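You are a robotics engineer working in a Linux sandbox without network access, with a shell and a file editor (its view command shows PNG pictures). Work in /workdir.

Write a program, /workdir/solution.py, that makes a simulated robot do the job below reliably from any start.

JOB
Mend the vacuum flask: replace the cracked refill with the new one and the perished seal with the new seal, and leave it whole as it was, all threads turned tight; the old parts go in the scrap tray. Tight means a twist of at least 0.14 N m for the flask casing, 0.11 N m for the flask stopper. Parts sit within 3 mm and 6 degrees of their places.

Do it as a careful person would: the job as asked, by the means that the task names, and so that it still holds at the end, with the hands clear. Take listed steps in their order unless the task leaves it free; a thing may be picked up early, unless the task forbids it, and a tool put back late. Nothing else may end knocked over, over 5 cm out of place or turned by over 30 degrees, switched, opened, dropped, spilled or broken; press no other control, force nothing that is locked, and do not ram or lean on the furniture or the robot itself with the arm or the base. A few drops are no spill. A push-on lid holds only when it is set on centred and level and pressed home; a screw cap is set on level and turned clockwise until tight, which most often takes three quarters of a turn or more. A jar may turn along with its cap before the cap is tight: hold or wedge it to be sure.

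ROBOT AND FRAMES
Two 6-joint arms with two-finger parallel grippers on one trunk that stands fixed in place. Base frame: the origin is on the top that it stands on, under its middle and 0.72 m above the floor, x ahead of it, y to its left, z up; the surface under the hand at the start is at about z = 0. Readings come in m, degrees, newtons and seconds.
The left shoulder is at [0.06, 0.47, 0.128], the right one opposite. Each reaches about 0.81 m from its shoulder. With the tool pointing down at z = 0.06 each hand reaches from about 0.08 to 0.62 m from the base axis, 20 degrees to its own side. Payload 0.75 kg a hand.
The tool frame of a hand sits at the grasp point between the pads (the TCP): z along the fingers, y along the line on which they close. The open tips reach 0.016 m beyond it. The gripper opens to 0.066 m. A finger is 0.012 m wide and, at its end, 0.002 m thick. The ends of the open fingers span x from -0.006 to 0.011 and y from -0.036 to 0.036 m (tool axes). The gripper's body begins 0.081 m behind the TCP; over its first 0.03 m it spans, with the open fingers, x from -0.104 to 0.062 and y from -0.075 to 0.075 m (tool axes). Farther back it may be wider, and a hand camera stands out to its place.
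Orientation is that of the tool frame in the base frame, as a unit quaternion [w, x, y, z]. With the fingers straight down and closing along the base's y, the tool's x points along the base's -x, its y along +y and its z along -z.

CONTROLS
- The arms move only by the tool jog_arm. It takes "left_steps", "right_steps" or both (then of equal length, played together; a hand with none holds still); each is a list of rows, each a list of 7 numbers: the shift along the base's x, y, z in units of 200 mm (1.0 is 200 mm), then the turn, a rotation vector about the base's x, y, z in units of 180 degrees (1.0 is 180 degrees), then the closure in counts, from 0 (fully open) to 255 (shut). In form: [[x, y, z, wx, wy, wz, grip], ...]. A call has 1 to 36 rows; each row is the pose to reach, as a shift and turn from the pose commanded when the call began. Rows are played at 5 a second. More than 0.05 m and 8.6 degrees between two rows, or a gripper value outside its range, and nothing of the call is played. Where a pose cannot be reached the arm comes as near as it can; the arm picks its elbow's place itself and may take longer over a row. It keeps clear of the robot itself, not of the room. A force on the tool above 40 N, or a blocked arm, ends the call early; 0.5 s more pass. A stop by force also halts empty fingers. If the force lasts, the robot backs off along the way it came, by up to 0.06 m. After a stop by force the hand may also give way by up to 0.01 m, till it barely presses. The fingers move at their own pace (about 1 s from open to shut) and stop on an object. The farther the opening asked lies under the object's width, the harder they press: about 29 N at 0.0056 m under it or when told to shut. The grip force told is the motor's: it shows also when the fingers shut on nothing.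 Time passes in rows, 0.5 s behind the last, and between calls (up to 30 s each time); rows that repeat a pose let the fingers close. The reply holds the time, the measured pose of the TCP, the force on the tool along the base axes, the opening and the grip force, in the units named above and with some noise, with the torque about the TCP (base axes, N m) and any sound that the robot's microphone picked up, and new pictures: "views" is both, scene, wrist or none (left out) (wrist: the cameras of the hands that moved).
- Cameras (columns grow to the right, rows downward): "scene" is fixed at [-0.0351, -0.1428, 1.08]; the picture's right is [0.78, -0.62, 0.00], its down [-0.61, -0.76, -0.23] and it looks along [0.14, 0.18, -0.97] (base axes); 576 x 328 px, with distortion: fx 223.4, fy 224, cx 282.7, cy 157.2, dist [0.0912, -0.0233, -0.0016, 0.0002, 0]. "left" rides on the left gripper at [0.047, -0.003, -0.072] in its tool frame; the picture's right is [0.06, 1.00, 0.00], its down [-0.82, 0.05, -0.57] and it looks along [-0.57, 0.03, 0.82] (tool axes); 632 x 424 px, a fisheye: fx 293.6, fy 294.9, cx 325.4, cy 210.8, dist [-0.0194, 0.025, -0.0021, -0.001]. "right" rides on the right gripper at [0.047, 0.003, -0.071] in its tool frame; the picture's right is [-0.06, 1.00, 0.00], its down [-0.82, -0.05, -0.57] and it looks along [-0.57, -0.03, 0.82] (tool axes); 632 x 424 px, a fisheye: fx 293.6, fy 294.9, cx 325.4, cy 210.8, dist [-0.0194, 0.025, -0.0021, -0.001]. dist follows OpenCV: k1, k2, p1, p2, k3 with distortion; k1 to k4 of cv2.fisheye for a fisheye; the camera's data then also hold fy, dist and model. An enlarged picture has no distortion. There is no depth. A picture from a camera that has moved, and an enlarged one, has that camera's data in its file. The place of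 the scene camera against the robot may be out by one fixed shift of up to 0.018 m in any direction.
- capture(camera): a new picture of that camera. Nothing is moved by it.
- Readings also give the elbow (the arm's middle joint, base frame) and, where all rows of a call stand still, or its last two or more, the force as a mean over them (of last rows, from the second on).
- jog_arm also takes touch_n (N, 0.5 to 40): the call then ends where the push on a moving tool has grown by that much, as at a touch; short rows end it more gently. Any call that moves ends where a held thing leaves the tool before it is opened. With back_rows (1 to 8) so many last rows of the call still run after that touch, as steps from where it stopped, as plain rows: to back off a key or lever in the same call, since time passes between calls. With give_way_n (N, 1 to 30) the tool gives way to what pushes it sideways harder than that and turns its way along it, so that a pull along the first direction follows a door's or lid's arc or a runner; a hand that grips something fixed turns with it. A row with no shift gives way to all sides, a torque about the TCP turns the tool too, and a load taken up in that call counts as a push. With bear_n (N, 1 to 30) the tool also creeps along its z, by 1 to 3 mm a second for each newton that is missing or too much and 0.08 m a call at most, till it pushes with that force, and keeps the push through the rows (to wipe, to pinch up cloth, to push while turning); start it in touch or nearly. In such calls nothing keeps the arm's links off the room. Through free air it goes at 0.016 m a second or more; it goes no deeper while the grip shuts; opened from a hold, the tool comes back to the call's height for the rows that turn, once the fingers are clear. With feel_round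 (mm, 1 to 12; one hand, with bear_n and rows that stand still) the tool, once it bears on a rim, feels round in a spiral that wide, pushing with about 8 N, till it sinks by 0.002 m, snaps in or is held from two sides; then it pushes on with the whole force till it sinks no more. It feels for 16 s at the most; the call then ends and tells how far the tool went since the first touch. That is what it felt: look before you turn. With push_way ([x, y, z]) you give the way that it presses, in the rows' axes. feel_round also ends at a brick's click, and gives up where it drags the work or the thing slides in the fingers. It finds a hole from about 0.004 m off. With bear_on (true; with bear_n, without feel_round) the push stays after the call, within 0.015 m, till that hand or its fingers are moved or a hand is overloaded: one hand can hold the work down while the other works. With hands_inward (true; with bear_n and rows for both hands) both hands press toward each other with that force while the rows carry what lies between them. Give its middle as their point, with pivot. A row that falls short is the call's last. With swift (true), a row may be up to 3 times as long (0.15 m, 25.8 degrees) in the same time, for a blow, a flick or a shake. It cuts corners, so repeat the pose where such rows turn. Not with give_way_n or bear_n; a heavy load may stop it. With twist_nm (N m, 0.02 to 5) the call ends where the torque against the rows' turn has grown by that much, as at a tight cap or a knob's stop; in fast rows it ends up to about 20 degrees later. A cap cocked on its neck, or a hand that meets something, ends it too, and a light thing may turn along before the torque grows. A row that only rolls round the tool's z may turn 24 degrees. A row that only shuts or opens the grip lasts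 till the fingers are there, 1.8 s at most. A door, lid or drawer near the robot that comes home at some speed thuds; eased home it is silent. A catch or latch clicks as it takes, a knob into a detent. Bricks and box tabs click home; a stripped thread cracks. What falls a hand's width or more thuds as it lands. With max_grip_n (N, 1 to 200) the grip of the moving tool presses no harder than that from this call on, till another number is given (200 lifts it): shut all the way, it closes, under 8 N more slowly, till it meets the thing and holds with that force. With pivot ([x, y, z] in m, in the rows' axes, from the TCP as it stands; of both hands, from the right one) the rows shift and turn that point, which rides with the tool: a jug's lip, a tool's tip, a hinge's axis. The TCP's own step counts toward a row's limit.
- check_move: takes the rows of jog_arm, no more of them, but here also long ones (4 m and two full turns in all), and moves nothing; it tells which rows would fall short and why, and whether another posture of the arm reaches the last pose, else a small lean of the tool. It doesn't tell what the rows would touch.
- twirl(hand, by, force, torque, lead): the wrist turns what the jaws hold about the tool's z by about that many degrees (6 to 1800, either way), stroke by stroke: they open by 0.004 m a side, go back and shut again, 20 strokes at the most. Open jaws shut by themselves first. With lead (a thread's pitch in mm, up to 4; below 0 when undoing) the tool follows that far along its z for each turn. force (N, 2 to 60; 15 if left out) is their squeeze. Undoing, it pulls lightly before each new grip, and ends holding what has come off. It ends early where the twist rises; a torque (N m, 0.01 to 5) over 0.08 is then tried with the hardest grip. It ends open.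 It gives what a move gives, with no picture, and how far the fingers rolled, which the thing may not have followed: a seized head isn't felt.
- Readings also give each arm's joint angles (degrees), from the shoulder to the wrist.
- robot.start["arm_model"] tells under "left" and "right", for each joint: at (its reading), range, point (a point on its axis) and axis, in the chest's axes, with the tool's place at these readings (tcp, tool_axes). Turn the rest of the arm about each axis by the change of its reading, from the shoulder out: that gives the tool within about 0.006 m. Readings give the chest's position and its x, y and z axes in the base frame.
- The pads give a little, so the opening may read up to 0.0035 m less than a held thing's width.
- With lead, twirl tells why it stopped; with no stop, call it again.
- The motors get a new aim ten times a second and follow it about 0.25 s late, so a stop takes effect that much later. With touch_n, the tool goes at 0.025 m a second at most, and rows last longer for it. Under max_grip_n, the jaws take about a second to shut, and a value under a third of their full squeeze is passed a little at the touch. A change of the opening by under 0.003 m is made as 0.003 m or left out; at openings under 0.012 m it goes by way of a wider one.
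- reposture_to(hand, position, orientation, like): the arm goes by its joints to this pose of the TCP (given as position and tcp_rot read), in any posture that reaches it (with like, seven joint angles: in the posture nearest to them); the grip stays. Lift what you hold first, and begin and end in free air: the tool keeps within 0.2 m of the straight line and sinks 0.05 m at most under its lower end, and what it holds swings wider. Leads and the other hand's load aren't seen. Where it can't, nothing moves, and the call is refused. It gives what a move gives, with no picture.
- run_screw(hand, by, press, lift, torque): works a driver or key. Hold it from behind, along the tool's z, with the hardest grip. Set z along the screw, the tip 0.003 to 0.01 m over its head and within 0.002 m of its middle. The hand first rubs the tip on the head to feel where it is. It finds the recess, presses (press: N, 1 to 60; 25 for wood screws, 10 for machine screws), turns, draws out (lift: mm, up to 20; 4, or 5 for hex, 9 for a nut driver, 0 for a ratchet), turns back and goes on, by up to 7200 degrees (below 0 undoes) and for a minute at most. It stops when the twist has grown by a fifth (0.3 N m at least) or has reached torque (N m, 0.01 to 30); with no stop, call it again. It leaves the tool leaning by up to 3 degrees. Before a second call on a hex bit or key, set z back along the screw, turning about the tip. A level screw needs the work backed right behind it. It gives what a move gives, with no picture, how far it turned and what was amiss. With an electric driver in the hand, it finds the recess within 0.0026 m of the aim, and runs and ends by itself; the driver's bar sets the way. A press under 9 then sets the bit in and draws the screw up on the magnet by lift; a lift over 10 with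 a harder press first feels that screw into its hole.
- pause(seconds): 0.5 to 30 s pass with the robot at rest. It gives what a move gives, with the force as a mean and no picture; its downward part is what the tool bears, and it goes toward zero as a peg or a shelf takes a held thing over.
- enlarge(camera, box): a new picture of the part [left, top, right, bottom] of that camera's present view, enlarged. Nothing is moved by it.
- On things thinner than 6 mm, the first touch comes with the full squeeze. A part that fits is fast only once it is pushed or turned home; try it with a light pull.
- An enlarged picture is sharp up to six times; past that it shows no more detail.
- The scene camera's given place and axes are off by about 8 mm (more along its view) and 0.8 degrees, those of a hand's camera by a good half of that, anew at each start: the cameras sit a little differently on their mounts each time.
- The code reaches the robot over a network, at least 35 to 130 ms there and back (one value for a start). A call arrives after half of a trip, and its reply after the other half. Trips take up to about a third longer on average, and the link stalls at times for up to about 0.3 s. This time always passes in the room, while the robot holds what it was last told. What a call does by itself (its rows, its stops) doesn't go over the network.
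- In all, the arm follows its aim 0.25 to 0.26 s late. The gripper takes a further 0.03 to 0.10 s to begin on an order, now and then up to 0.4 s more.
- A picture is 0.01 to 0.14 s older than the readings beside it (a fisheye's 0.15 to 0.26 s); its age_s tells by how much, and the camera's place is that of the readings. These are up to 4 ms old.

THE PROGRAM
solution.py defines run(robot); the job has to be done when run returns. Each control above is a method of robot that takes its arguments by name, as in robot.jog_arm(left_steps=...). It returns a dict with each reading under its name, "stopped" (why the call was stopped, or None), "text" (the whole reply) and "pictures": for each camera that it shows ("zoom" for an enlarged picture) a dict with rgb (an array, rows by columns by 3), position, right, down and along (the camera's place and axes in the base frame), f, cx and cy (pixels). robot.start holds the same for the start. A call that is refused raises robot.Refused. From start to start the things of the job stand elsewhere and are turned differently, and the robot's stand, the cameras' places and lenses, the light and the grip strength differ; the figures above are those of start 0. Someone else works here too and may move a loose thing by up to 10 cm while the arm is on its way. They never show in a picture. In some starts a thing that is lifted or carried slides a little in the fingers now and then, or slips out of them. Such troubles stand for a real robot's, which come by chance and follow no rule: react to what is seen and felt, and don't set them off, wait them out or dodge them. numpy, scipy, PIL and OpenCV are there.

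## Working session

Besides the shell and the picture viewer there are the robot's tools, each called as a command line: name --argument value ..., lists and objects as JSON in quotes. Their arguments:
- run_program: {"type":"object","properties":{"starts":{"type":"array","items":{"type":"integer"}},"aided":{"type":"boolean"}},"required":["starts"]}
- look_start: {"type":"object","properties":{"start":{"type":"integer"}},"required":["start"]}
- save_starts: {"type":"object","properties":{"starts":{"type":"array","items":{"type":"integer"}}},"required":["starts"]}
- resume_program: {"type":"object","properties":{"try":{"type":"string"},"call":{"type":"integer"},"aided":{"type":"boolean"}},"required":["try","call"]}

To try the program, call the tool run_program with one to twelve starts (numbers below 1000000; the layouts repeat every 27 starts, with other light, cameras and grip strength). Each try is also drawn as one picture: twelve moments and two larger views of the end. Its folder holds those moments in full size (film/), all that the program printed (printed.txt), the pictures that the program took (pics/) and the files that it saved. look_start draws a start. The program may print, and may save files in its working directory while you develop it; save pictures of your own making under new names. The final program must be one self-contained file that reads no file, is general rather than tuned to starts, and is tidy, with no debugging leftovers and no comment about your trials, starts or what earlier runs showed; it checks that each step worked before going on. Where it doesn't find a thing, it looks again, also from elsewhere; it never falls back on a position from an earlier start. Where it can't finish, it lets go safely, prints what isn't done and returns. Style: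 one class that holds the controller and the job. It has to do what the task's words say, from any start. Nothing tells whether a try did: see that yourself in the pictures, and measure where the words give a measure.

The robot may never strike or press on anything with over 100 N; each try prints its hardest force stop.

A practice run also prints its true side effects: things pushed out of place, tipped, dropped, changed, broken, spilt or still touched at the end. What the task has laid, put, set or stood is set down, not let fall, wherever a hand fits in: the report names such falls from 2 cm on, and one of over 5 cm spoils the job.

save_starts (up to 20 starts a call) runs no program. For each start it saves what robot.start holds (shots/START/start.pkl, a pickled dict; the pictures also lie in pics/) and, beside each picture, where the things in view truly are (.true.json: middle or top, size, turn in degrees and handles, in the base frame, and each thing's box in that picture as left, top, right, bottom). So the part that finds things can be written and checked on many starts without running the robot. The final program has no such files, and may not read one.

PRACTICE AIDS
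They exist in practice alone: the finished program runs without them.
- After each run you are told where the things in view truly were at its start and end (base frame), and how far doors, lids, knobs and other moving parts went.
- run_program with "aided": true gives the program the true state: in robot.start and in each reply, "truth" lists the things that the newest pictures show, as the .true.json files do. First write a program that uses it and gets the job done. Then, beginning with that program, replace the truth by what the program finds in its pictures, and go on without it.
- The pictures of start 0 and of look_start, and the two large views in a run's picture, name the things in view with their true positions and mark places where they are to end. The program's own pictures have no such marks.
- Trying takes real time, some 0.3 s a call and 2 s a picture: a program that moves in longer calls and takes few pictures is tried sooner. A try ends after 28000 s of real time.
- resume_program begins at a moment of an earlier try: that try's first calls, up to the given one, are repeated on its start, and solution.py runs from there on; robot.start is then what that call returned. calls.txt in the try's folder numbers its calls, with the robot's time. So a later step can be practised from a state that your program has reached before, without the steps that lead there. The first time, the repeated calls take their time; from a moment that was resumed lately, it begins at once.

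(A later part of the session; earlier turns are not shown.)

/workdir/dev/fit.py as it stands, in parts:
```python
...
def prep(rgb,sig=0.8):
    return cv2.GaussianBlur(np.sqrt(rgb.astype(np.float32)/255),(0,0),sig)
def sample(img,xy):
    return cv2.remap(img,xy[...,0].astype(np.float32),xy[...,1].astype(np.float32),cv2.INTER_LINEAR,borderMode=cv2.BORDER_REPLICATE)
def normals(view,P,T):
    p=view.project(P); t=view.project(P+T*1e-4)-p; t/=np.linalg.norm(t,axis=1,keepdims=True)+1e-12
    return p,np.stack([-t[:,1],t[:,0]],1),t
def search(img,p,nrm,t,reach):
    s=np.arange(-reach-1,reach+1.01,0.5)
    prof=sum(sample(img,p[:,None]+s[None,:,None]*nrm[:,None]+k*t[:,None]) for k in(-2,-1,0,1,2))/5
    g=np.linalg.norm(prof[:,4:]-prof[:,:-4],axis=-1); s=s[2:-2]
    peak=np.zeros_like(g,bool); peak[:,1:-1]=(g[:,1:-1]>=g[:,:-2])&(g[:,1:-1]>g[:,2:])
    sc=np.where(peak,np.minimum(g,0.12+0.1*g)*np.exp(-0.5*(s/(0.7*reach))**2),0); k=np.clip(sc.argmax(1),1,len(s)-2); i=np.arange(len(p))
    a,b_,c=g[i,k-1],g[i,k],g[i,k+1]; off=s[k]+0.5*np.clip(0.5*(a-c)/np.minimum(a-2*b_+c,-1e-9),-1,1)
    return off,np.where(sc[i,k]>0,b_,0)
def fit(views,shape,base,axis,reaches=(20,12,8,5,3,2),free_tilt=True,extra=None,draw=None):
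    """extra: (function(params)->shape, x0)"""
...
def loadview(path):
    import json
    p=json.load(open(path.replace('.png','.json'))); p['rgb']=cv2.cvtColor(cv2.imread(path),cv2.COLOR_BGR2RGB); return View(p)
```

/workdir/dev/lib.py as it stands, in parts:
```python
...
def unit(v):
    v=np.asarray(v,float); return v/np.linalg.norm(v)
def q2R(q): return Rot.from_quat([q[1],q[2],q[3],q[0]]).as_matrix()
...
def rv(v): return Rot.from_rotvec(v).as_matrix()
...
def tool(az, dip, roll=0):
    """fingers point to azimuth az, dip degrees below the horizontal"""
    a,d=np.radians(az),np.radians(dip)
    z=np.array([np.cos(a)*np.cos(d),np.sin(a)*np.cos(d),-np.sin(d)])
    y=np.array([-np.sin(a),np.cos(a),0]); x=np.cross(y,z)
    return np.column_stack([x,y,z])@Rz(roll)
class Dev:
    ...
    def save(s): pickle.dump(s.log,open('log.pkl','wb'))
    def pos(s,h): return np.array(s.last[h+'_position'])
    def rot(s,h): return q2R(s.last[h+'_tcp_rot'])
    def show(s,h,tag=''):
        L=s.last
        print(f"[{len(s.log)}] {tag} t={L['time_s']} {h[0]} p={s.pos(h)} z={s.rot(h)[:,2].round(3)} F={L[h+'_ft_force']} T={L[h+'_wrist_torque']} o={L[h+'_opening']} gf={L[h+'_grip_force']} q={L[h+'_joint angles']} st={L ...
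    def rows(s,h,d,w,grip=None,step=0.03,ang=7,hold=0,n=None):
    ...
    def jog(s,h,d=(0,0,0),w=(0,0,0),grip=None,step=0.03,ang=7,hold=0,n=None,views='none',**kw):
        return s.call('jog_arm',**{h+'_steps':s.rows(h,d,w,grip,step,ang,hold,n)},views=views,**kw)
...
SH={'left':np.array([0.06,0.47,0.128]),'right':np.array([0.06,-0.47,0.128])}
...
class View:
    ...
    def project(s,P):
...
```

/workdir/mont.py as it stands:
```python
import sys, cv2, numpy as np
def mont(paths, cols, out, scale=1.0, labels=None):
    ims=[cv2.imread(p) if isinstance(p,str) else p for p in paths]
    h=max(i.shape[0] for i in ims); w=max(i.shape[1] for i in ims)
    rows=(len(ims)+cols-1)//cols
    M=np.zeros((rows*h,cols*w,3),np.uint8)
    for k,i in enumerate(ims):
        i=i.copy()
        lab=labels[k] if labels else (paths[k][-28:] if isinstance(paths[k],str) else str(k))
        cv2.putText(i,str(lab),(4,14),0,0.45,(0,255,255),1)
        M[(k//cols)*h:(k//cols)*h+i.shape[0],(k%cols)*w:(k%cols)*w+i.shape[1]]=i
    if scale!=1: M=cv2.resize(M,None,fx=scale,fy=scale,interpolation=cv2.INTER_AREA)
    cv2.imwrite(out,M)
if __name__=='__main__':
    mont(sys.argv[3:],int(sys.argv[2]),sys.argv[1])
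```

View /workdir/v/a.png

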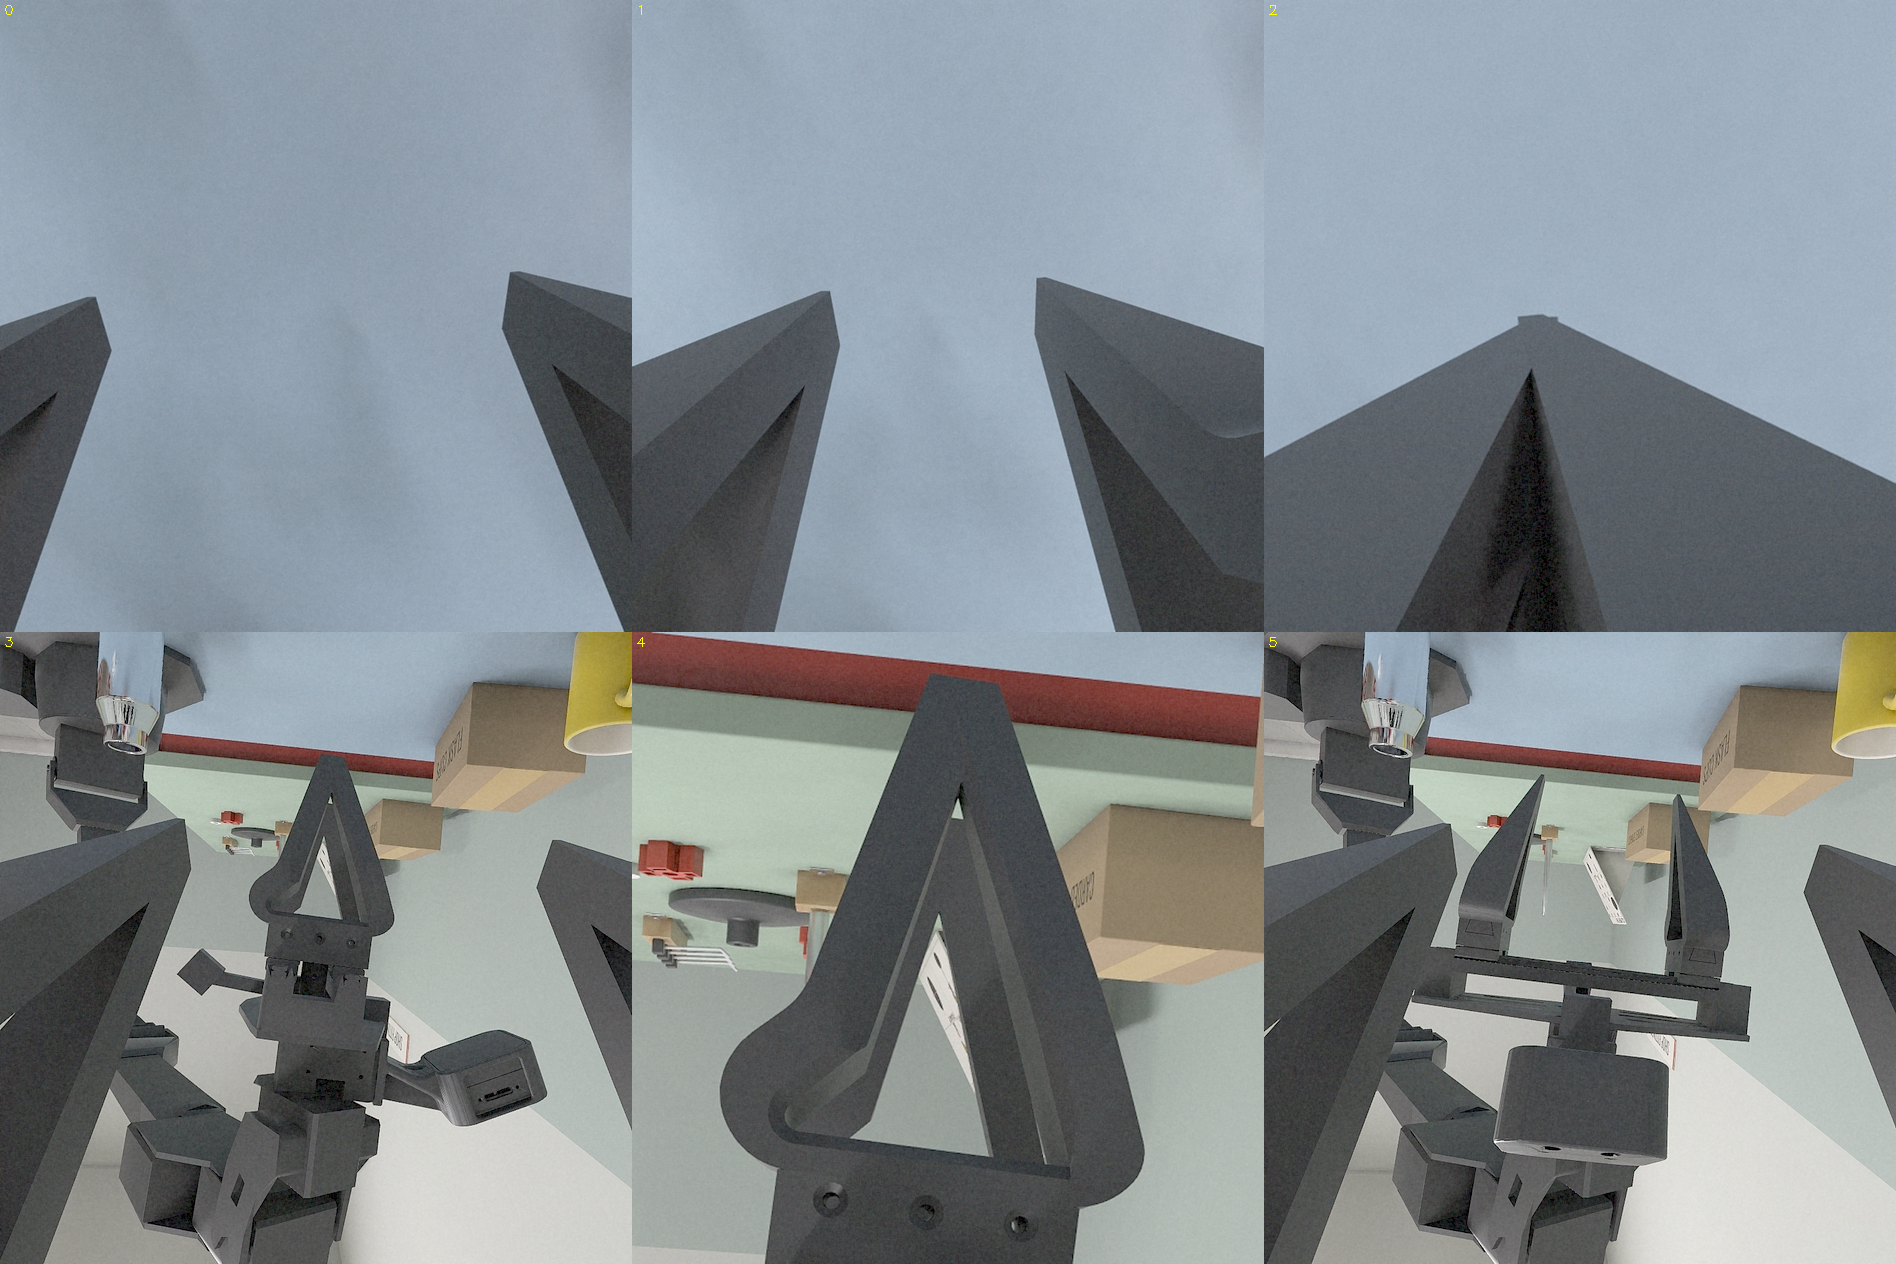

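```bash
cd /workdir; cat > t2.py <<'E'
exec(open('dev/lib.py').read()); exec(open('dev/fit.py').read())
import glob
from mont import mont
log=pickle.load(open('runs/007_start16/log.pkl','rb'))
fs=sorted(glob.glob('runs/007_start16/pics/*zoom.png'))[:4]
reps=[log[i-1][2] for i,l in enumerate(log) if l[0]=='enlarge'][:4]
obs=[]
for f,rep in zip(fs,reps):
    v=loadview(f); R=q2R(rep['right_tcp_rot']); p=np.array(rep['right_position'])
    print((v.o-p)@R, (R.T@v.R).T.round(4).tolist(), rep['right_opening'])
    v.o=(v.o-p)@R; v.R=R.T@v.R
    g=cv2.resize(prep(v.rgb)[...,2],None,fx=4,fy=4,interpolation=cv2.INTER_CUBIC); m=(g<0.56).astype(np.uint8)
    cs=sorted(cv2.findContours(m,cv2.RETR_EXTERNAL,cv2.CHAIN_APPROX_NONE)[0],key=lambda c:-len(c))[:2]
    for c in cs:
        c=(c[:,0]+0.5)/4-0.5; c=c[(c.min(1)>2)&(c.max(1)<629)]
        sg=-1 if c[:,0].mean()<316 else 1
        obs.append((v,sg,rep['right_opening'],c[::8]))
def segd(p,a,b):
    t=np.clip((p-a)@(b-a)/((b-a)@(b-a)),0,1); return np.linalg.norm(p-a-t[:,None]*(b-a),axis=1)
def pts(x):
    O=[x[0],x[1],x[2]]; A=[x[0],x[3],x[2]]; B=[x[4],x[3],x[5]]; O2=[x[6],x[7],-0.03]; B2=[x[8],x[9],-0.03]
    return np.array([O2,O,A,B,B2])
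def res(x):
    out=[]
    for v,sg,w,c in obs:
        P=(pts(x)+[0,w/2,0])*[1,sg,1]; P=(P-x[10:13]-v.o)@rv([x[13],0,x[14]])+v.o
        q=v.project(P); out.append(np.min([segd(c,q[i],q[i+1]) for i in range(4)],0))
    out.append([x[10]*1e5,x[12]*1e5])
    return np.concatenate(out)
x0=np.array([0.005,0.001,0.016,0,-0.005,0.016,0.02,0.015,-0.02,0.005,0,0,0,0,0])
s=least_squares(res,x0,x_scale=1e-3,loss='soft_l1'); print(pts(s.x)*1000,s.x[10:]*1000,np.abs(s.fun).mean())
E
python3 t2.py
```

```text
[ 0.0471  0.003  -0.0714] [[-0.0597, 0.9982, 0.0011], [-0.8173, -0.0482, -0.5742], [-0.5731, -0.0352, 0.8187]] 0.066
[ 0.0474  0.0028 -0.0716] [[-0.0612, 0.9981, -0.0015], [-0.8168, -0.0509, -0.5747], [-0.5737, -0.0339, 0.8184]] 0.0499
[ 0.0473  0.0026 -0.0715] [[-0.0601, 0.9982, -0.0008], [-0.8173, -0.0496, -0.574], [-0.573, -0.0339, 0.8188]] 0.033
[ 0.0473  0.0026 -0.0715] [[-0.0599, 0.9982, -0.0008], [-0.8175, -0.0495, -0.5737], [-0.5727, -0.0337, 0.819]] 0.0141
[[ 17.6495  23.1326 -30.    ]
 [  8.5922   1.6003  16.7144]
 [  8.5922  -0.0402  16.7144]
 [ -1.414   -0.0402  16.4674]
 [-18.3097   4.7568 -30.    ]] [-0.      2.7008  0.      1.4529  6.424 ] 2.3249204780070314
```

```bash
cd /workdir; cat >> t2.py <<'E'
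dr=[]
x=s.x
for k in range(0,len(obs),2):
    v=obs[k][0]; im=cv2.cvtColor(v.rgb,cv2.COLOR_RGB2BGR).copy()
    for _,sg,w,c in obs[k:k+2]:
        P=(pts(x)+[0,w/2,0])*[1,sg,1]; P=(P-x[10:13]-v.o)@rv([x[13],0,x[14]])+v.o
        q=v.project(P); cv2.polylines(im,[np.int32(q*8)],False,(0,255,0),1,cv2.LINE_AA,3)
        for p in c[::3]: cv2.circle(im,tuple(np.int32(p)),1,(0,0,255),-1)
    dr.append(im[200:500])
mont(dr,2,'v/a.png')
E
python3 t2.py >/dev/null
```

```text
(no output)
```

View /workdir/v/a.png

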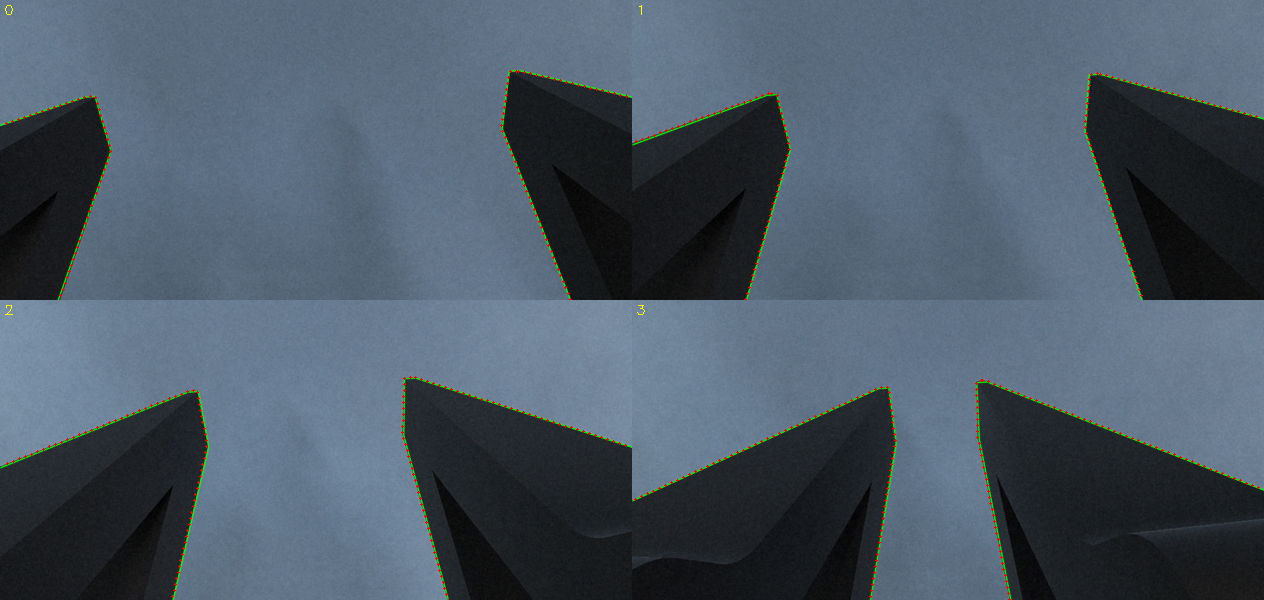

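```bash
cd /workdir; cat >> dev/fit.py <<'E'
MOUNT={'left':(np.array([0.0472,-0.0028,-0.0715]),np.array([[0.060,0.9982,0.0],[-0.8174,0.0492,-0.574],[-0.573,0.0344,0.8188]]).T),
       'right':(np.array([0.0472,0.0028,-0.0715]),np.array([[-0.060,0.9982,0.0],[-0.8174,-0.0492,-0.574],[-0.573,-0.0344,0.8188]]).T)}
FINGER=np.array([[14.05,23.15,-46.7],[5,1.6,0],[5,0,0],[-5,0,0],[-21.9,4.8,-46.5]])*1e-3
def finger_edges(w,tip):
    P=[];T=[]
    for sg in(-1,1):
        F=(FINGER+[0,w/2,0])*[1,sg,1]+tip
        for a,b,ts in((1,0,np.linspace(0.03,0.5,12)),(2,3,np.linspace(0.12,0.88,8)),(3,4,np.linspace(0.03,0.7,14))):
            P.append(F[a]+np.outer(ts,F[b]-F[a])); T.append(np.tile(unit(F[b]-F[a])*sg*(-1 if a==1 else 1),(len(ts),1)))
    return np.vstack(P),np.vstack(T)
def fit_tip(view,w,tip0=(0.002,0,0.016),draw=None):
    """view is in tool axes; returns the tip's middle"""
    img=prep(view.rgb); gray=img.mean(-1); k=view.f/293
    P0,T=finger_edges(w,np.zeros(3)); tip0=np.array(tip0)
    g=np.stack(np.meshgrid(*[np.arange(-8,8.1,1)*1e-3]*3,indexing='ij'),-1).reshape(-1,3)+tip0
    p,nrm,t=normals(view,P0+tip0,T)
    q=view.project(P0[None]+g[:,None])
    sc=np.clip(sample(gray,q+nrm*2*k)-sample(gray,q-nrm*2*k),-0.1,0.15).mean(1)
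    x=np.r_[g[sc.argmax()]*1e3,0,0]
    def pts(x): return (P0+x[:3]*1e-3-view.o)@rv([x[3]*1e-2,0,x[4]*1e-2])+view.o
    for reach in(4*k,2.5*k,2*k):
        p,nrm,t=normals(view,pts(x),T); off,gr=search(img,p,nrm,t,reach); ok=gr>0.04; q=p+off[:,None]*nrm
        res=lambda x: np.r_[((view.project(pts(x))-q)*nrm).sum(1)[ok],x[3:]*0.5]
        x=least_squares(res,x,loss='cauchy',f_scale=0.5).x
    r=res(x)
    mid=(x[:3]*1e-3-view.o)@rv([x[3]*1e-2,0,x[4]*1e-2])+view.o
    return mid,x[3:],(np.abs(r[:-2])<0.7).sum()/len(P0),sc.max()
def toolview(pic,h):
    v=View(pic); v.o,v.R=MOUNT[h]; return v
E
cat > t3.py <<'E'
exec(open('dev/lib.py').read()); exec(open('dev/fit.py').read())
out={'left':[],'right':[]}; M={'left':[],'right':[]}
for s in range(40):
    d=pickle.load(open(f'shots/{s}/start.pkl','rb'))
    for h in out:
        R=q2R(d[h+'_tcp_rot']); v=View(d['pictures'][h]); M[h].append(np.r_[(v.o-d[h+'_position'])@R,(R.T@v.R).T.ravel()])
        tip,r,inl,sc=fit_tip(toolview(d['pictures'][h],h),0.066)
        if s<10 or s==16: print(s,h,(tip*1000).round(1),r.round(2),round(inl,2),round(float(sc),3),d['pictures'][h]['f'],d['pictures'][h]['rgb'].shape)
        if inl>0.6: out[h].append(tip*1000)
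for h in out: print(h,len(out[h]),np.mean(out[h],0),np.std(out[h],0)); print(np.mean(M[h],0),np.std(M[h],0))
E
python3 t3.py
```

```text
0 left [ 2.7  1.4 18.3] [-1.59  0.28] 0.94 0.108 293.6 (424, 632, 3)
0 right [-0.  -0.8 26.8] [0.79 0.47] 1.0 0.132 293.6 (424, 632, 3)
1 left [ 3.7 -0.5 15.5] [-0.87 -0.37] 0.85 0.104 293.6 (424, 632, 3)
1 right [-0.8 -2.5 24.1] [1.28 0.33] 0.97 0.15 293.6 (424, 632, 3)
2 left [8.2 1.2 7.5] [-0.23 -1.  ] 1.0 0.15 293.6 (424, 632, 3)
2 right [ 2.1 -2.8 15.3] [0.32 1.08] 1.0 0.15 293.6 (424, 632, 3)
3 left [ 4.  -2.7 19.3] [-0.18 -0.66] 0.71 0.088 293.6 (424, 632, 3)
3 right [-2.   0.7 15.9] [0.49 0.33] 1.0 0.15 293.6 (424, 632, 3)
4 left [ 4.6 -4.5 20. ] [-1.58 -1.04] 0.97 0.149 293.6 (424, 632, 3)
4 right [10.2  2.6 12. ] [ 0.19 -0.18] 1.0 0.145 293.6 (424, 632, 3)
5 left [ 3.7 -3.5 19.9] [-0.7   0.52] 1.0 0.133 293.6 (424, 632, 3)
5 right [8.9 2.7 6.2] [ 1.1  -0.19] 0.69 0.095 293.6 (424, 632, 3)
6 left [ 2.   0.8 21.1] [-0.38  0.34] 0.82 0.095 293.6 (424, 632, 3)
6 right [ 9.2 -2.9 16.7] [ 0.25 -0.  ] 0.99 0.149 293.6 (424, 632, 3)
7 left [11.2  1.4  8.6] [-0.21 -0.66] 1.0 0.104 293.6 (424, 632, 3)
7 right [11.6  1.5  4.8] [0.17 1.2 ] 1.0 0.1 293.6 (424, 632, 3)
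8 left [ 2.1  3.3 17.1] [-0.27 -0.39] 1.0 0.15 293.6 (424, 632, 3)
8 right [-3.  -5.3 24. ] [0.24 0.4 ] 1.0 0.15 293.6 (424, 632, 3)
9 left [-1.1 -3.8 20.2] [-0.5  -0.38] 1.0 0.124 293.6 (424, 632, 3)
9 right [ 6.8 -1.8 12.9] [0.69 0.37] 0.96 0.142 293.6 (424, 632, 3)
16 left [ 6.2  5.7 11.8] [-0.48 -0.22] 1.0 0.15 293.6 (424, 632, 3)
16 right [ 3.7 -2.4 16.7] [-0.52 -0.07] 1.0 0.126 293.6 (424, 632, 3)
left 40 [ 3.8633 -0.1375 16.1847] [3.4644 2.9487 5.0436]
[ 0.0475 -0.0028 -0.0721  0.0602  0.9982 -0.0002 -0.8168  0.0491 -0.5748 -0.5738  0.0348  0.8183] [0.0003 0.0003 0.0002 0.0011 0.0001 0.0011 0.0006 0.0009 0.0009 0.0008 0.0013 0.0006]
right 40 [ 2.3485 -0.7747 17.5503] [4.1945 2.2671 4.8647]
[ 0.0474  0.0029 -0.0713 -0.0601  0.9982 -0.0001 -0.8168 -0.0492 -0.5748 -0.5737 -0.0345  0.8183] [0.0003 0.0002 0.0005 0.0012 0.0001 0.0009 0.0007 0.001  0.001  0.001  0.0011 0.0007]
```

```bash
cd /workdir; cat > dev/kin.py <<'E'
L1=np.hypot(0.3,0.05955); D1=np.arctan2(0.05955,0.3); L2=0.3; L3=0.1997
SIGN={'left':np.array([-1,1,1,-1,1,-1.]),'right':np.ones(6)}
def Ry(a): return rv([0,a,0])
def Rzr(a): return rv([0,0,a])
def six(q): return np.radians(np.delete(np.array(q,float),2))
def fk(h,q,full=False):
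    q=q*SIGN[h]; R0=Rzr(q[0]); e=SH[h]+R0@Ry(q[1]+D1)@[0,0,L1]; R1=R0@Ry(q[1]+q[2]); w=e+R1@[0,0,L2]
    R2=R1@Rzr(q[3]); R3=R2@Ry(q[4]); R=R3@Rzr(q[5]); p=w+R[:,2]*L3
    if full: return p,R,np.array([SH[h],SH[h],e,w,w,w]),np.array([R0[:,2],R0[:,1],R0[:,1],R1[:,2],R2[:,1],R[:,2]])*SIGN[h][:,None]
    return p,R
def ik(h,p,R,like=None):
    w=p-R[:,2]*L3-SH[h]; q1=np.arctan2(w[1],w[0]); r=np.hypot(w[0],w[1]); d=np.linalg.norm(w)
    c=(d*d-L1*L1-L2*L2)/(2*L1*L2)
    if abs(c)>1: return None
    b=np.arccos(c); a=np.arctan2(r,w[2])-np.arctan2(L2*np.sin(b),L1+L2*np.cos(b))
    q2=a-D1; q3=b+D1; M=(Rzr(q1)@Ry(q2+q3)).T@R
    sols=[]
    for s in(1,-1):
        q5=s*np.arccos(np.clip(M[2,2],-1,1)); q4=np.arctan2(s*M[1,2],s*M[0,2]); q6=np.arctan2(s*M[2,1],-s*M[2,0])
        sols.append(np.array([q1,q2,q3,q4,q5,q6])*SIGN[h])
    like=np.array([0,0,0,0,1,0.]) if like is None else like
    return min(sols,key=lambda q:np.abs(q-like)[3:].sum())
E
cat > t4.py <<'E'
exec(open('dev/lib.py').read()); exec(open('dev/kin.py').read())
import sys
np.set_printoptions(precision=2,suppress=True,linewidth=220,floatmode='fixed',sign=' ')
run,s,h=sys.argv[1],sys.argv[2],sys.argv[3]
log=pickle.load(open(f'runs/{run}/log.pkl','rb')); d=pickle.load(open(f'shots/{s}/start.pkl','rb'))
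p=np.array(d[h+'_position']); R=q2R(d[h+'_tcp_rot']); q0=six(d[h+'_joint angles']); qc0=q0
for n,kw,rep,_ in log:
    if n!='jog_arm' or h+'_steps' not in kw: continue
    r=np.array(kw[h+'_steps'][-1]); p=p+r[:3]*0.2; R=rv(r[3:6]*np.pi)@R
    q=six(rep[h+'_joint angles']); qc=ik(h,p,R,q); pf,Rf=fk(h,q)
    if qc is None: print('out'); continue
    print('fkerr',(pf-rep[h+'_position'])*1000,'cmd-meas',(p-rep[h+'_position'])*1000,'dqc',np.degrees(qc-qc0),'qc-q',np.degrees(qc-q)); qc0=qc
E
python3 t4.py 005_start16 16 right; python3 t4.py 007_start16 16 right;  python3 t4.py 006_start16 16 left
```

```text
fkerr [ 0.08  0.14 -0.05] cmd-meas [-0.60  0.90  4.40] dqc [ 77.63  54.44 -62.12  -0.10   7.08  -0.10] qc-q [ 0.13  1.04 -2.82 -0.10  1.58 -0.20]
fkerr [-0.07  0.31 -0.43] cmd-meas [-0.60  0.30  3.10] dqc [ 0.15  1.47 -3.65 -0.16  2.00 -0.27] qc-q [ 0.08  0.71 -2.07 -0.06  1.18 -0.37]
fkerr [ 0.04 -0.00  0.32] cmd-meas [-0.70 -0.10  3.40] dqc [-0.04 -0.63  1.45  0.08 -0.73 -0.10] qc-q [ 0.04 -0.03 -0.61  0.12  0.25 -0.27]
fkerr [-0.06 -0.06  0.49] cmd-meas [-0.70 -1.10  6.60] dqc [-0.01 -0.84  1.48  0.04 -0.96  0.07] qc-q [ 0.03 -0.97  0.46  0.06 -0.51 -0.00]
fkerr [ 0.17 -0.15 -0.15] cmd-meas [ 0.50 -1.30  5.50] dqc [-0.11  0.13 -0.23  0.00  0.11 -0.11] qc-q [-0.09 -0.84  0.33  0.06 -0.41 -0.02]
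fkerr [ 0.01  0.20  0.17] cmd-meas [ 1.30 -2.60  9.50] dqc [-0.11  0.13 -0.24  0.00  0.11 -0.11] qc-q [-0.20 -0.81 -0.51 -0.04  0.30 -0.03]
fkerr [ 0.23 -0.12 -0.12] cmd-meas [ 1.10 -2.80 11.10] dqc [-0.11  0.13 -0.24  0.00  0.11 -0.11] qc-q [-0.12 -0.68 -1.15 -0.14  0.61 -0.14]
fkerr [ 0.06  0.21 -0.17] cmd-meas [ 1.10 -2.20  8.30] dqc [-0.11  0.14 -0.25  0.00  0.11 -0.11] qc-q [-0.13 -0.44 -1.00 -0.14  0.63 -0.16]
fkerr [ 0.01 -0.02  0.30] cmd-meas [ 0.10 -2.20  8.30] dqc [ 0.11 -0.14  0.25 -0.00 -0.11  0.11] qc-q [-0.02 -0.58 -0.65 -0.14  0.41 -0.04]
fkerr [ 0.13 -0.21  0.26] cmd-meas [-0.80 -2.50  9.20] dqc [ 0.11 -0.13  0.24 -0.00 -0.11  0.11] qc-q [ 0.10 -0.71 -0.61 -0.14  0.40  0.07]
fkerr [ 0.13 -0.21  0.36] cmd-meas [-1.80 -2.50  9.30] dqc [ 0.11 -0.13  0.24 -0.00 -0.11  0.11] qc-q [ 0.21 -0.84 -0.37 -0.14  0.29  0.18]
fkerr [-0.36  0.10  0.49] cmd-meas [-2.50 -2.60  9.90] dqc [ 0.11 -0.13  0.23 -0.00 -0.11  0.11] qc-q [ 0.23 -0.97 -0.24 -0.14  0.29  0.20]
fkerr [-0.08  0.18  0.12] cmd-meas [-3.30 -2.90 13.70] dqc [ 0.11 -0.12  0.23 -0.00 -0.10  0.11] qc-q [ 0.34 -1.19 -0.71 -0.14  0.49  0.31]
fkerr [-0.09 -0.07 -0.35] cmd-meas [-2.60 -3.40 13.70] dqc [ 0.11 -0.12  0.22 -0.00 -0.10  0.11] qc-q [ 0.25 -1.31 -0.59 -0.14  0.39  0.22]
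fkerr [-0.45  0.20  0.24] cmd-meas [-2.00 -1.80 10.20] dqc [ 0.02  0.57 -1.04 -0.00  0.47  0.02] qc-q [ 0.18 -0.54 -1.13 -0.14  0.66  0.15]
fkerr [-0.59  0.32 -0.07] cmd-meas [-2.10 -0.50  6.60] dqc [ 0.02  0.61 -1.12 -0.00  0.51  0.02] qc-q [ 0.20  0.07 -1.55 -0.14  0.87  0.17]
fkerr [-0.53 -0.09 -0.07] cmd-meas [-2.00  0.30  3.10] dqc [ 0.02  0.65 -1.21 -0.00  0.56  0.02] qc-q [ 0.23  0.42 -1.45 -0.14  0.72  0.20]
fkerr [-0.46 -0.24  0.17] cmd-meas [-2.20 -0.10  3.20] dqc [ 0.02  0.71 -1.32 -0.00  0.61  0.02] qc-q [ 0.25  0.22 -1.07 -0.14  0.54  0.22]
fkerr [-0.12  0.17  0.11] cmd-meas [-2.00 -1.30  5.80] dqc [-0.02 -0.71  1.32  0.00 -0.61 -0.02] qc-q [ 0.23 -0.68  0.05 -0.14  0.02  0.20]
fkerr [-0.36  0.05 -0.21] cmd-meas [-2.50 -3.60 12.80] dqc [-0.02 -0.65  1.21  0.00 -0.56 -0.02] qc-q [ 0.20 -1.53  0.05 -0.14  0.07  0.17]
fkerr [ 0.25  0.00 -0.21] cmd-meas [-2.00 -3.70 15.10] dqc [-0.02 -0.61  1.12  0.00 -0.51 -0.02] qc-q [ 0.18 -1.54 -0.43 -0.04  0.26  0.15]
fkerr [ 0.23 -0.14  0.27] cmd-meas [-1.90 -4.30 15.50] dqc [-0.02 -0.57  1.04  0.00 -0.47 -0.02] qc-q [ 0.15 -1.61 -0.29 -0.04  0.29  0.12]
fkerr [ 0.30 -0.21  0.11] cmd-meas [-1.50 -3.90 14.40] dqc [-0.02 -0.54  0.98  0.00 -0.44 -0.02] qc-q [ 0.13 -1.55 -0.20 -0.04  0.14  0.10]
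fkerr [ 0.37  0.04  0.02] cmd-meas [-1.40 -4.50 14.40] dqc [-0.02 -0.52  0.93  0.00 -0.42 -0.02] qc-q [ 0.10 -1.97  0.53 -0.04 -0.17  0.08]
fkerr [ 0.43 -0.29 -0.34] cmd-meas [-1.20 -4.20 15.20] dqc [ 0.00  0.25 -0.67 -0.00  0.42 -0.00] qc-q [ 0.10 -1.51 -0.54 -0.04  0.34  0.08]
fkerr [ 0.46 -0.07  0.31] cmd-meas [-1.20 -4.10 16.00] dqc [ 0.00  0.27 -0.70 -0.00  0.43 -0.00] qc-q [ 0.10 -1.15 -1.24 -0.04  0.87  0.08]
fkerr [ 0.30 -0.27  0.41] cmd-meas [-1.10 -3.10 14.80] dqc [ 0.00  0.28 -0.73 -0.00  0.45 -0.00] qc-q [ 0.10 -0.76 -1.67 -0.04  0.92  0.07]
fkerr [ 0.37 -0.11 -0.11] cmd-meas [-0.80 -1.90  9.70] dqc [ 0.00  0.30 -0.76 -0.00  0.46 -0.00] qc-q [ 0.10 -0.36 -1.43 -0.04  0.78  0.07]
fkerr [ 0.32 -0.33 -0.04] cmd-meas [-0.80 -1.90 10.30] dqc [ 0.00  0.32 -0.80 -0.00  0.48 -0.00] qc-q [ 0.10 -0.05 -2.13 -0.04  1.16  0.07]
fkerr [ 0.42 -0.23 -0.14] cmd-meas [-0.70 -1.80  9.20] dqc [ 0.00 -0.32  0.80  0.00 -0.48  0.00] qc-q [ 0.10 -0.36 -1.33 -0.04  0.68  0.07]
fkerr [-0.34  0.01  0.27] cmd-meas [-0.70 -2.10  7.20] dqc [ 0.00 -0.30  0.76  0.00 -0.46  0.00] qc-q [ 0.00 -0.66 -0.27 -0.04  0.22  0.07]
fkerr [-0.42  0.01 -0.15] cmd-meas [-1.00 -3.10  9.00] dqc [ 0.00 -0.28  0.73  0.00 -0.45  0.00] qc-q [ 0.00 -1.05 -0.04 -0.04  0.17  0.08]
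fkerr [-0.26  0.36  0.09] cmd-meas [-1.00 -3.50 10.60] dqc [ 0.00 -0.27  0.70  0.00 -0.43  0.00] qc-q [ 0.00 -1.31  0.16 -0.04  0.14  0.08]
fkerr [-0.41 -0.02 -0.36] cmd-meas [-1.20 -4.10 13.80] dqc [ 0.00 -0.25  0.67  0.00 -0.42  0.00] qc-q [ 0.00 -1.67  0.03 -0.04  0.03  0.08]
fkerr [-0.52 -0.13  0.43] cmd-meas [-1.20 -3.70 15.10] dqc [ 0.00 -0.24  0.65  0.00 -0.41  0.00] qc-q [ 0.00 -1.31 -0.72 -0.04  0.42  0.08]
fkerr [-0.46  0.01  0.26] cmd-meas [-1.30 -4.30 14.90] dqc [ 0.00 -0.23  0.63  0.00 -0.39  0.00] qc-q [ 0.00 -1.54 -0.30 -0.04  0.33  0.08]
fkerr [-0.26  0.08 -0.09] cmd-meas [-1.00 -3.80 14.80] dqc [ 0.00 -0.22  0.61  0.00 -0.38  0.00] qc-q [ 0.00 -1.46 -0.49 -0.04  0.34  0.08]
fkerr [ 0.30 -0.01 -0.30] cmd-meas [ 1.40  2.50 -2.00] dqc [ 42.71  16.65  23.27  -0.10 -40.53 -17.59] qc-q [ 0.31  0.75 -0.53 -0.20  0.07 -0.09]
fkerr [ 0.22  0.15  0.07] cmd-meas [ 1.30  2.20 -0.50] dqc [ 0.00  0.00  0.00  0.00  0.00  0.00] qc-q [ 0.31  0.55 -0.53 -0.30  0.17 -0.09]
fkerr [-0.12 -0.18 -0.11] cmd-meas [ 1.10  2.00 -0.20] dqc [ 0.00  0.00  0.00  0.00  0.00  0.00] qc-q [ 0.31  0.55 -0.63 -0.30  0.27  0.11]
fkerr [-0.25 -0.08 -0.25] cmd-meas [ 1.10  2.00  0.80] dqc [ 0.00  0.00  0.00  0.00  0.00  0.00] qc-q [ 0.11  0.35 -0.63  0.00  0.27  0.11]
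fkerr [-0.25 -0.08 -0.25] cmd-meas [ 1.10  2.00  0.80] dqc [ 0.00  0.00  0.00  0.00  0.00  0.00] qc-q [ 0.11  0.35 -0.63  0.00  0.27  0.11]
fkerr [-0.15 -0.08 -0.15] cmd-meas [ 1.20  2.00  0.90] dqc [ 0.00  0.00  0.00  0.00  0.00  0.00] qc-q [ 0.11  0.35 -0.63  0.00  0.27  0.11]
fkerr [-0.15 -0.08 -0.15] cmd-meas [ 1.20  2.00  0.90] dqc [ 0.00  0.00  0.00  0.00  0.00  0.00] qc-q [ 0.11  0.35 -0.63  0.00  0.27  0.11]
fkerr [-0.29 -0.07  0.12] cmd-meas [ 1.20  2.30  2.80] dqc [ 13.07  15.76 -40.14  -0.00  24.38  72.97] qc-q [-0.22  0.32 -0.97  0.50  0.25  0.18]
fkerr [-0.26 -0.12 -0.16] cmd-meas [ 2.70  1.00  3.60] dqc [-0.25 -0.25 -0.00  0.58 -0.18  0.24] qc-q [-0.47 -0.03 -0.67  0.48 -0.13 -0.08]
fkerr [-0.26  0.22 -0.52] cmd-meas [ 2.00  0.90  3.10] dqc [ -0.37   0.59  -0.95   0.18   1.32 -90.35] qc-q [-0.03  0.15 -0.92 -0.35  0.39 -0.03]
fkerr [ 0.32  0.06 -0.27] cmd-meas [-0.90  0.40  5.20] dqc [ 0.65 -0.63  0.96 -1.20 -1.15  0.26] qc-q [ 0.42 -0.48 -0.36 -0.55  0.23  0.33]
fkerr [ 0.10  0.02  0.67] cmd-meas [ 0.45 -0.74  1.30] dqc [ 27.02 -30.27  56.45   1.84 -82.07 -51.02] qc-q [ 0.62 -0.07  0.25 -2.36 -0.87  2.68]
fkerr [-0.27 -0.06 -0.19] cmd-meas [ -0.10   3.13 -30.69] dqc [  0.57   8.91  24.75   0.20 -34.46   0.05] qc-q [  0.29   5.35   4.30 -13.17 -10.03  13.43]
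```

```bash
cd /workdir; python3 - <<'E'
import pickle
log=pickle.load(open('runs/006_start16/log.pkl','rb'))
for i,l in enumerate(log):
    if l[0]=='jog_arm':
        extra=[x for x in l[2]['text'].split('\n') if not x.startswith(('left_','right_','chest','time_s'))]
        print(i,extra,[k for k in l[2] if not k.startswith(('left_','right_','chest','time_s'))])
E
cat > dev/mk.sh <<'E'
#!/bin/bash
cd /workdir; cat dev/lib.py dev/fit.py dev/kin.py "$@" > solution.py
E
cat > dev/e4.py <<'E'
def run(robot):
    b=Dev(robot); h='right'
    pc=b.pos(h); Rc=b.rot(h)
    def to(p,R,**kw):
        nonlocal pc,Rc
        b.jog(h,p-pc,Rot.from_matrix(R@Rc.T).as_rotvec(),**kw); pc,Rc=p,R
    to(np.array([0.28,-0.17,0.2]),tool(54,90),hold=3)
    q0=ik(h,pc,Rc)
    for j,amp,st in((1,2.4,0.3),(2,2.4,0.3),(0,1.0,0.125),(4,1.6,0.2),(3,1.6,0.2)):
        seq=list(np.arange(st,amp+1e-6,st))+list(np.arange(amp-st,-amp-1e-6,-st))+list(np.arange(-amp+st,1e-6,st))
        for a in seq:
            q=q0.copy(); q[j]+=np.radians(a); to(*fk(h,q))
    b.save()
E
dev/mk.sh dev/e4.py
```

```text
0 ["left joints allow a turn about the tool's z of: [170.0, -180.0]"] ['stopped', 'text', "left joints allow a turn about the tool's z of", 'truth']
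1 ["left hand out of reach, approached as far as the arm can: row 5 (row 5: the arm can't take that pose from this posture; short by 0.027 m and 0.0 degrees)", "left joints allow a turn about the tool's z of: [190.0, -280.0]"] ['stopped', 'text', 'left hand out of reach, approached as far as the arm can', "left joints allow a turn about the tool's z of", 'truth']
8 ["right joints allow a turn about the tool's z of: [230.0, -110.0]"] ['stopped', 'text', "right joints allow a turn about the tool's z of", 'truth']
10 ["right joints allow a turn about the tool's z of: [200.0, -140.0]"] ['stopped', 'text', "right joints allow a turn about the tool's z of", 'truth']
11 ["right joints allow a turn about the tool's z of: [200.0, -140.0]"] ['stopped', 'text', "right joints allow a turn about the tool's z of", 'truth']
14 ["right joints allow a turn about the tool's z of: [170.0, -20.0]"] ['stopped', 'text', "right joints allow a turn about the tool's z of", 'truth']
15 ["right hand out of reach, approached as far as the arm can: row 4 (row 4: the arm would meet the robot's body; short by 0.014 m and 0.0 degrees)", "right joints allow a turn about the tool's z of: [170.0, 0.0]"] ['stopped', 'text', 'right hand out of reach, approached as far as the arm can', "right joints allow a turn about the tool's z of", 'truth']
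18 ["right joints allow a turn about the tool's z of: [170.0, -170.0]"] ['stopped', 'text', "right joints allow a turn about the tool's z of", 'truth']
```

run_program --starts '[16]' --aided false

```text
start 16: the program ran to its end; ended at 131 s after 161 calls; force stops 0; side effects: none; picture: runs/008_start16/film.png
truly, at the start (base frame, m): flask foot middle [0.167, 0.01, 0.018], turned -32.0 degrees; new refill middle [0.149, -0.287, 0.073], turned 69.0 degrees; new seal middle [0.011, -0.101, 0.006], turned 132.0 degrees; flask casing middle [0.167, 0.01, 0.103], turned -32.0 degrees; flask cup middle [0.167, 0.01, 0.179], turned -32.0 degrees; scrap tray top [0.14, 0.177, 0.004], turned -99.0 degrees; leaflet middle [0.396, 0.365, 0.133], turned -86.0 degrees; scrap tray middle [0.14, 0.177, 0.015], turned -99.0 degrees; carton of flask cups middle [0.54, -0.5, 0.045], turned -85.0 degrees; mug middle [0.55, -0.27, 0.048], turned 110.0 degrees
truly, at the end (base frame, m): flask foot middle [0.167, 0.01, 0.018], turned -32.0 degrees; new refill middle [0.149, -0.287, 0.073], turned 69.0 degrees; new seal middle [0.011, -0.101, 0.006], turned 132.0 degrees; flask casing middle [0.167, 0.01, 0.103], turned -32.0 degrees; flask cup middle [0.167, 0.01, 0.179], turned -32.0 degrees; scrap tray top [0.14, 0.177, 0.004], turned -99.0 degrees; leaflet middle [0.396, 0.365, 0.133], turned -86.0 degrees; mug middle [0.55, -0.27, 0.048], turned 110.0 degrees; scrap tray middle [0.14, 0.177, 0.015], turned -99.0 degrees; carton of flask cups middle [0.54, -0.5, 0.045], turned -85.0 degrees
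```

```bash
cd /workdir; cat > t5.py <<'E'
exec(open('dev/lib.py').read()); exec(open('dev/kin.py').read())
import matplotlib; matplotlib.use('Agg'); import matplotlib.pyplot as plt
h='right'; log=pickle.load(open('runs/008_start16/log.pkl','rb')); d=pickle.load(open('shots/16/start.pkl','rb'))
p=np.array(d[h+'_position']); R=q2R(d[h+'_tcp_rot']); QC=[];Q=[];F=[]
for n,kw,rep,_ in log:
    r=np.array(kw[h+'_steps'][-1]); p=p+r[:3]*0.2; R=rv(r[3:6]*np.pi)@R
    Q.append(np.degrees(ik(h,np.array(rep[h+'_position']),q2R(rep[h+'_tcp_rot'])))); QC.append(np.degrees(ik(h,p,R))); F.append(rep[h+'_ft_force'])
Q=np.array(Q);QC=np.array(QC)
fig,ax=plt.subplots(7,1,figsize=(14,13))
for j in range(6): ax[j].plot(QC[:,j]-QC[0,j],'k.-'); ax[j].plot(Q[:,j]-QC[0,j],'r.-'); ax[j].grid()
ax[6].plot(F)
plt.tight_layout(); plt.savefig('v/a.png',dpi=90)
E
python3 t5.py
```

```text
Traceback (most recent call last):
  File "/workdir/t5.py", line 2, in <module>
    import matplotlib; matplotlib.use('Agg'); import matplotlib.pyplot as plt
    ^^^^^^^^^^^^^^^^^
ModuleNotFoundError: No module named 'matplotlib'
```

```bash
cd /workdir; cat >> mont.py <<'E'
def plot(panels,out,W=1300,H=130):
    cols=[(0,0,0),(0,0,255),(0,160,0),(255,0,0),(200,0,200),(0,160,200)]; ims=[]
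    for title,series in panels:
        im=np.full((H,W,3),255,np.uint8); lo=min(np.min(s) for s in series); hi=max(np.max(s) for s in series)+1e-9
        y0=int(H-8-(0-lo)/(hi-lo)*(H-16)); cv2.line(im,(0,y0),(W,y0),(200,200,200),1)
        for s,c in zip(series,cols):
            pts=np.stack([np.linspace(60,W-5,len(s)),H-8-(np.array(s)-lo)/(hi-lo)*(H-16)],1).astype(np.int32)
            cv2.polylines(im,[pts],False,c,1,cv2.LINE_AA)
            for p in pts: cv2.circle(im,tuple(map(int,p)),2,c,-1)
        for t,y in((f'{hi:.2f}',12),(title,H//2),(f'{lo:.2f}',H-4)): cv2.putText(im,t,(2,y),0,0.4,(0,0,0),1)
        im[-1]=0; ims.append(im)
    cv2.imwrite(out,np.vstack(ims))
E
sed -i '/matplotlib/d; /^fig,ax/,$d' t5.py; cat >> t5.py <<'E'
from mont import plot
plot([(f'q{j}',[QC[:,j]-QC[0,j],Q[:,j]-QC[0,j]]) for j in range(6)]+[('F',np.array(F).T)],'v/a.png')
E
python3 t5.py
```

```text
(no output)
```

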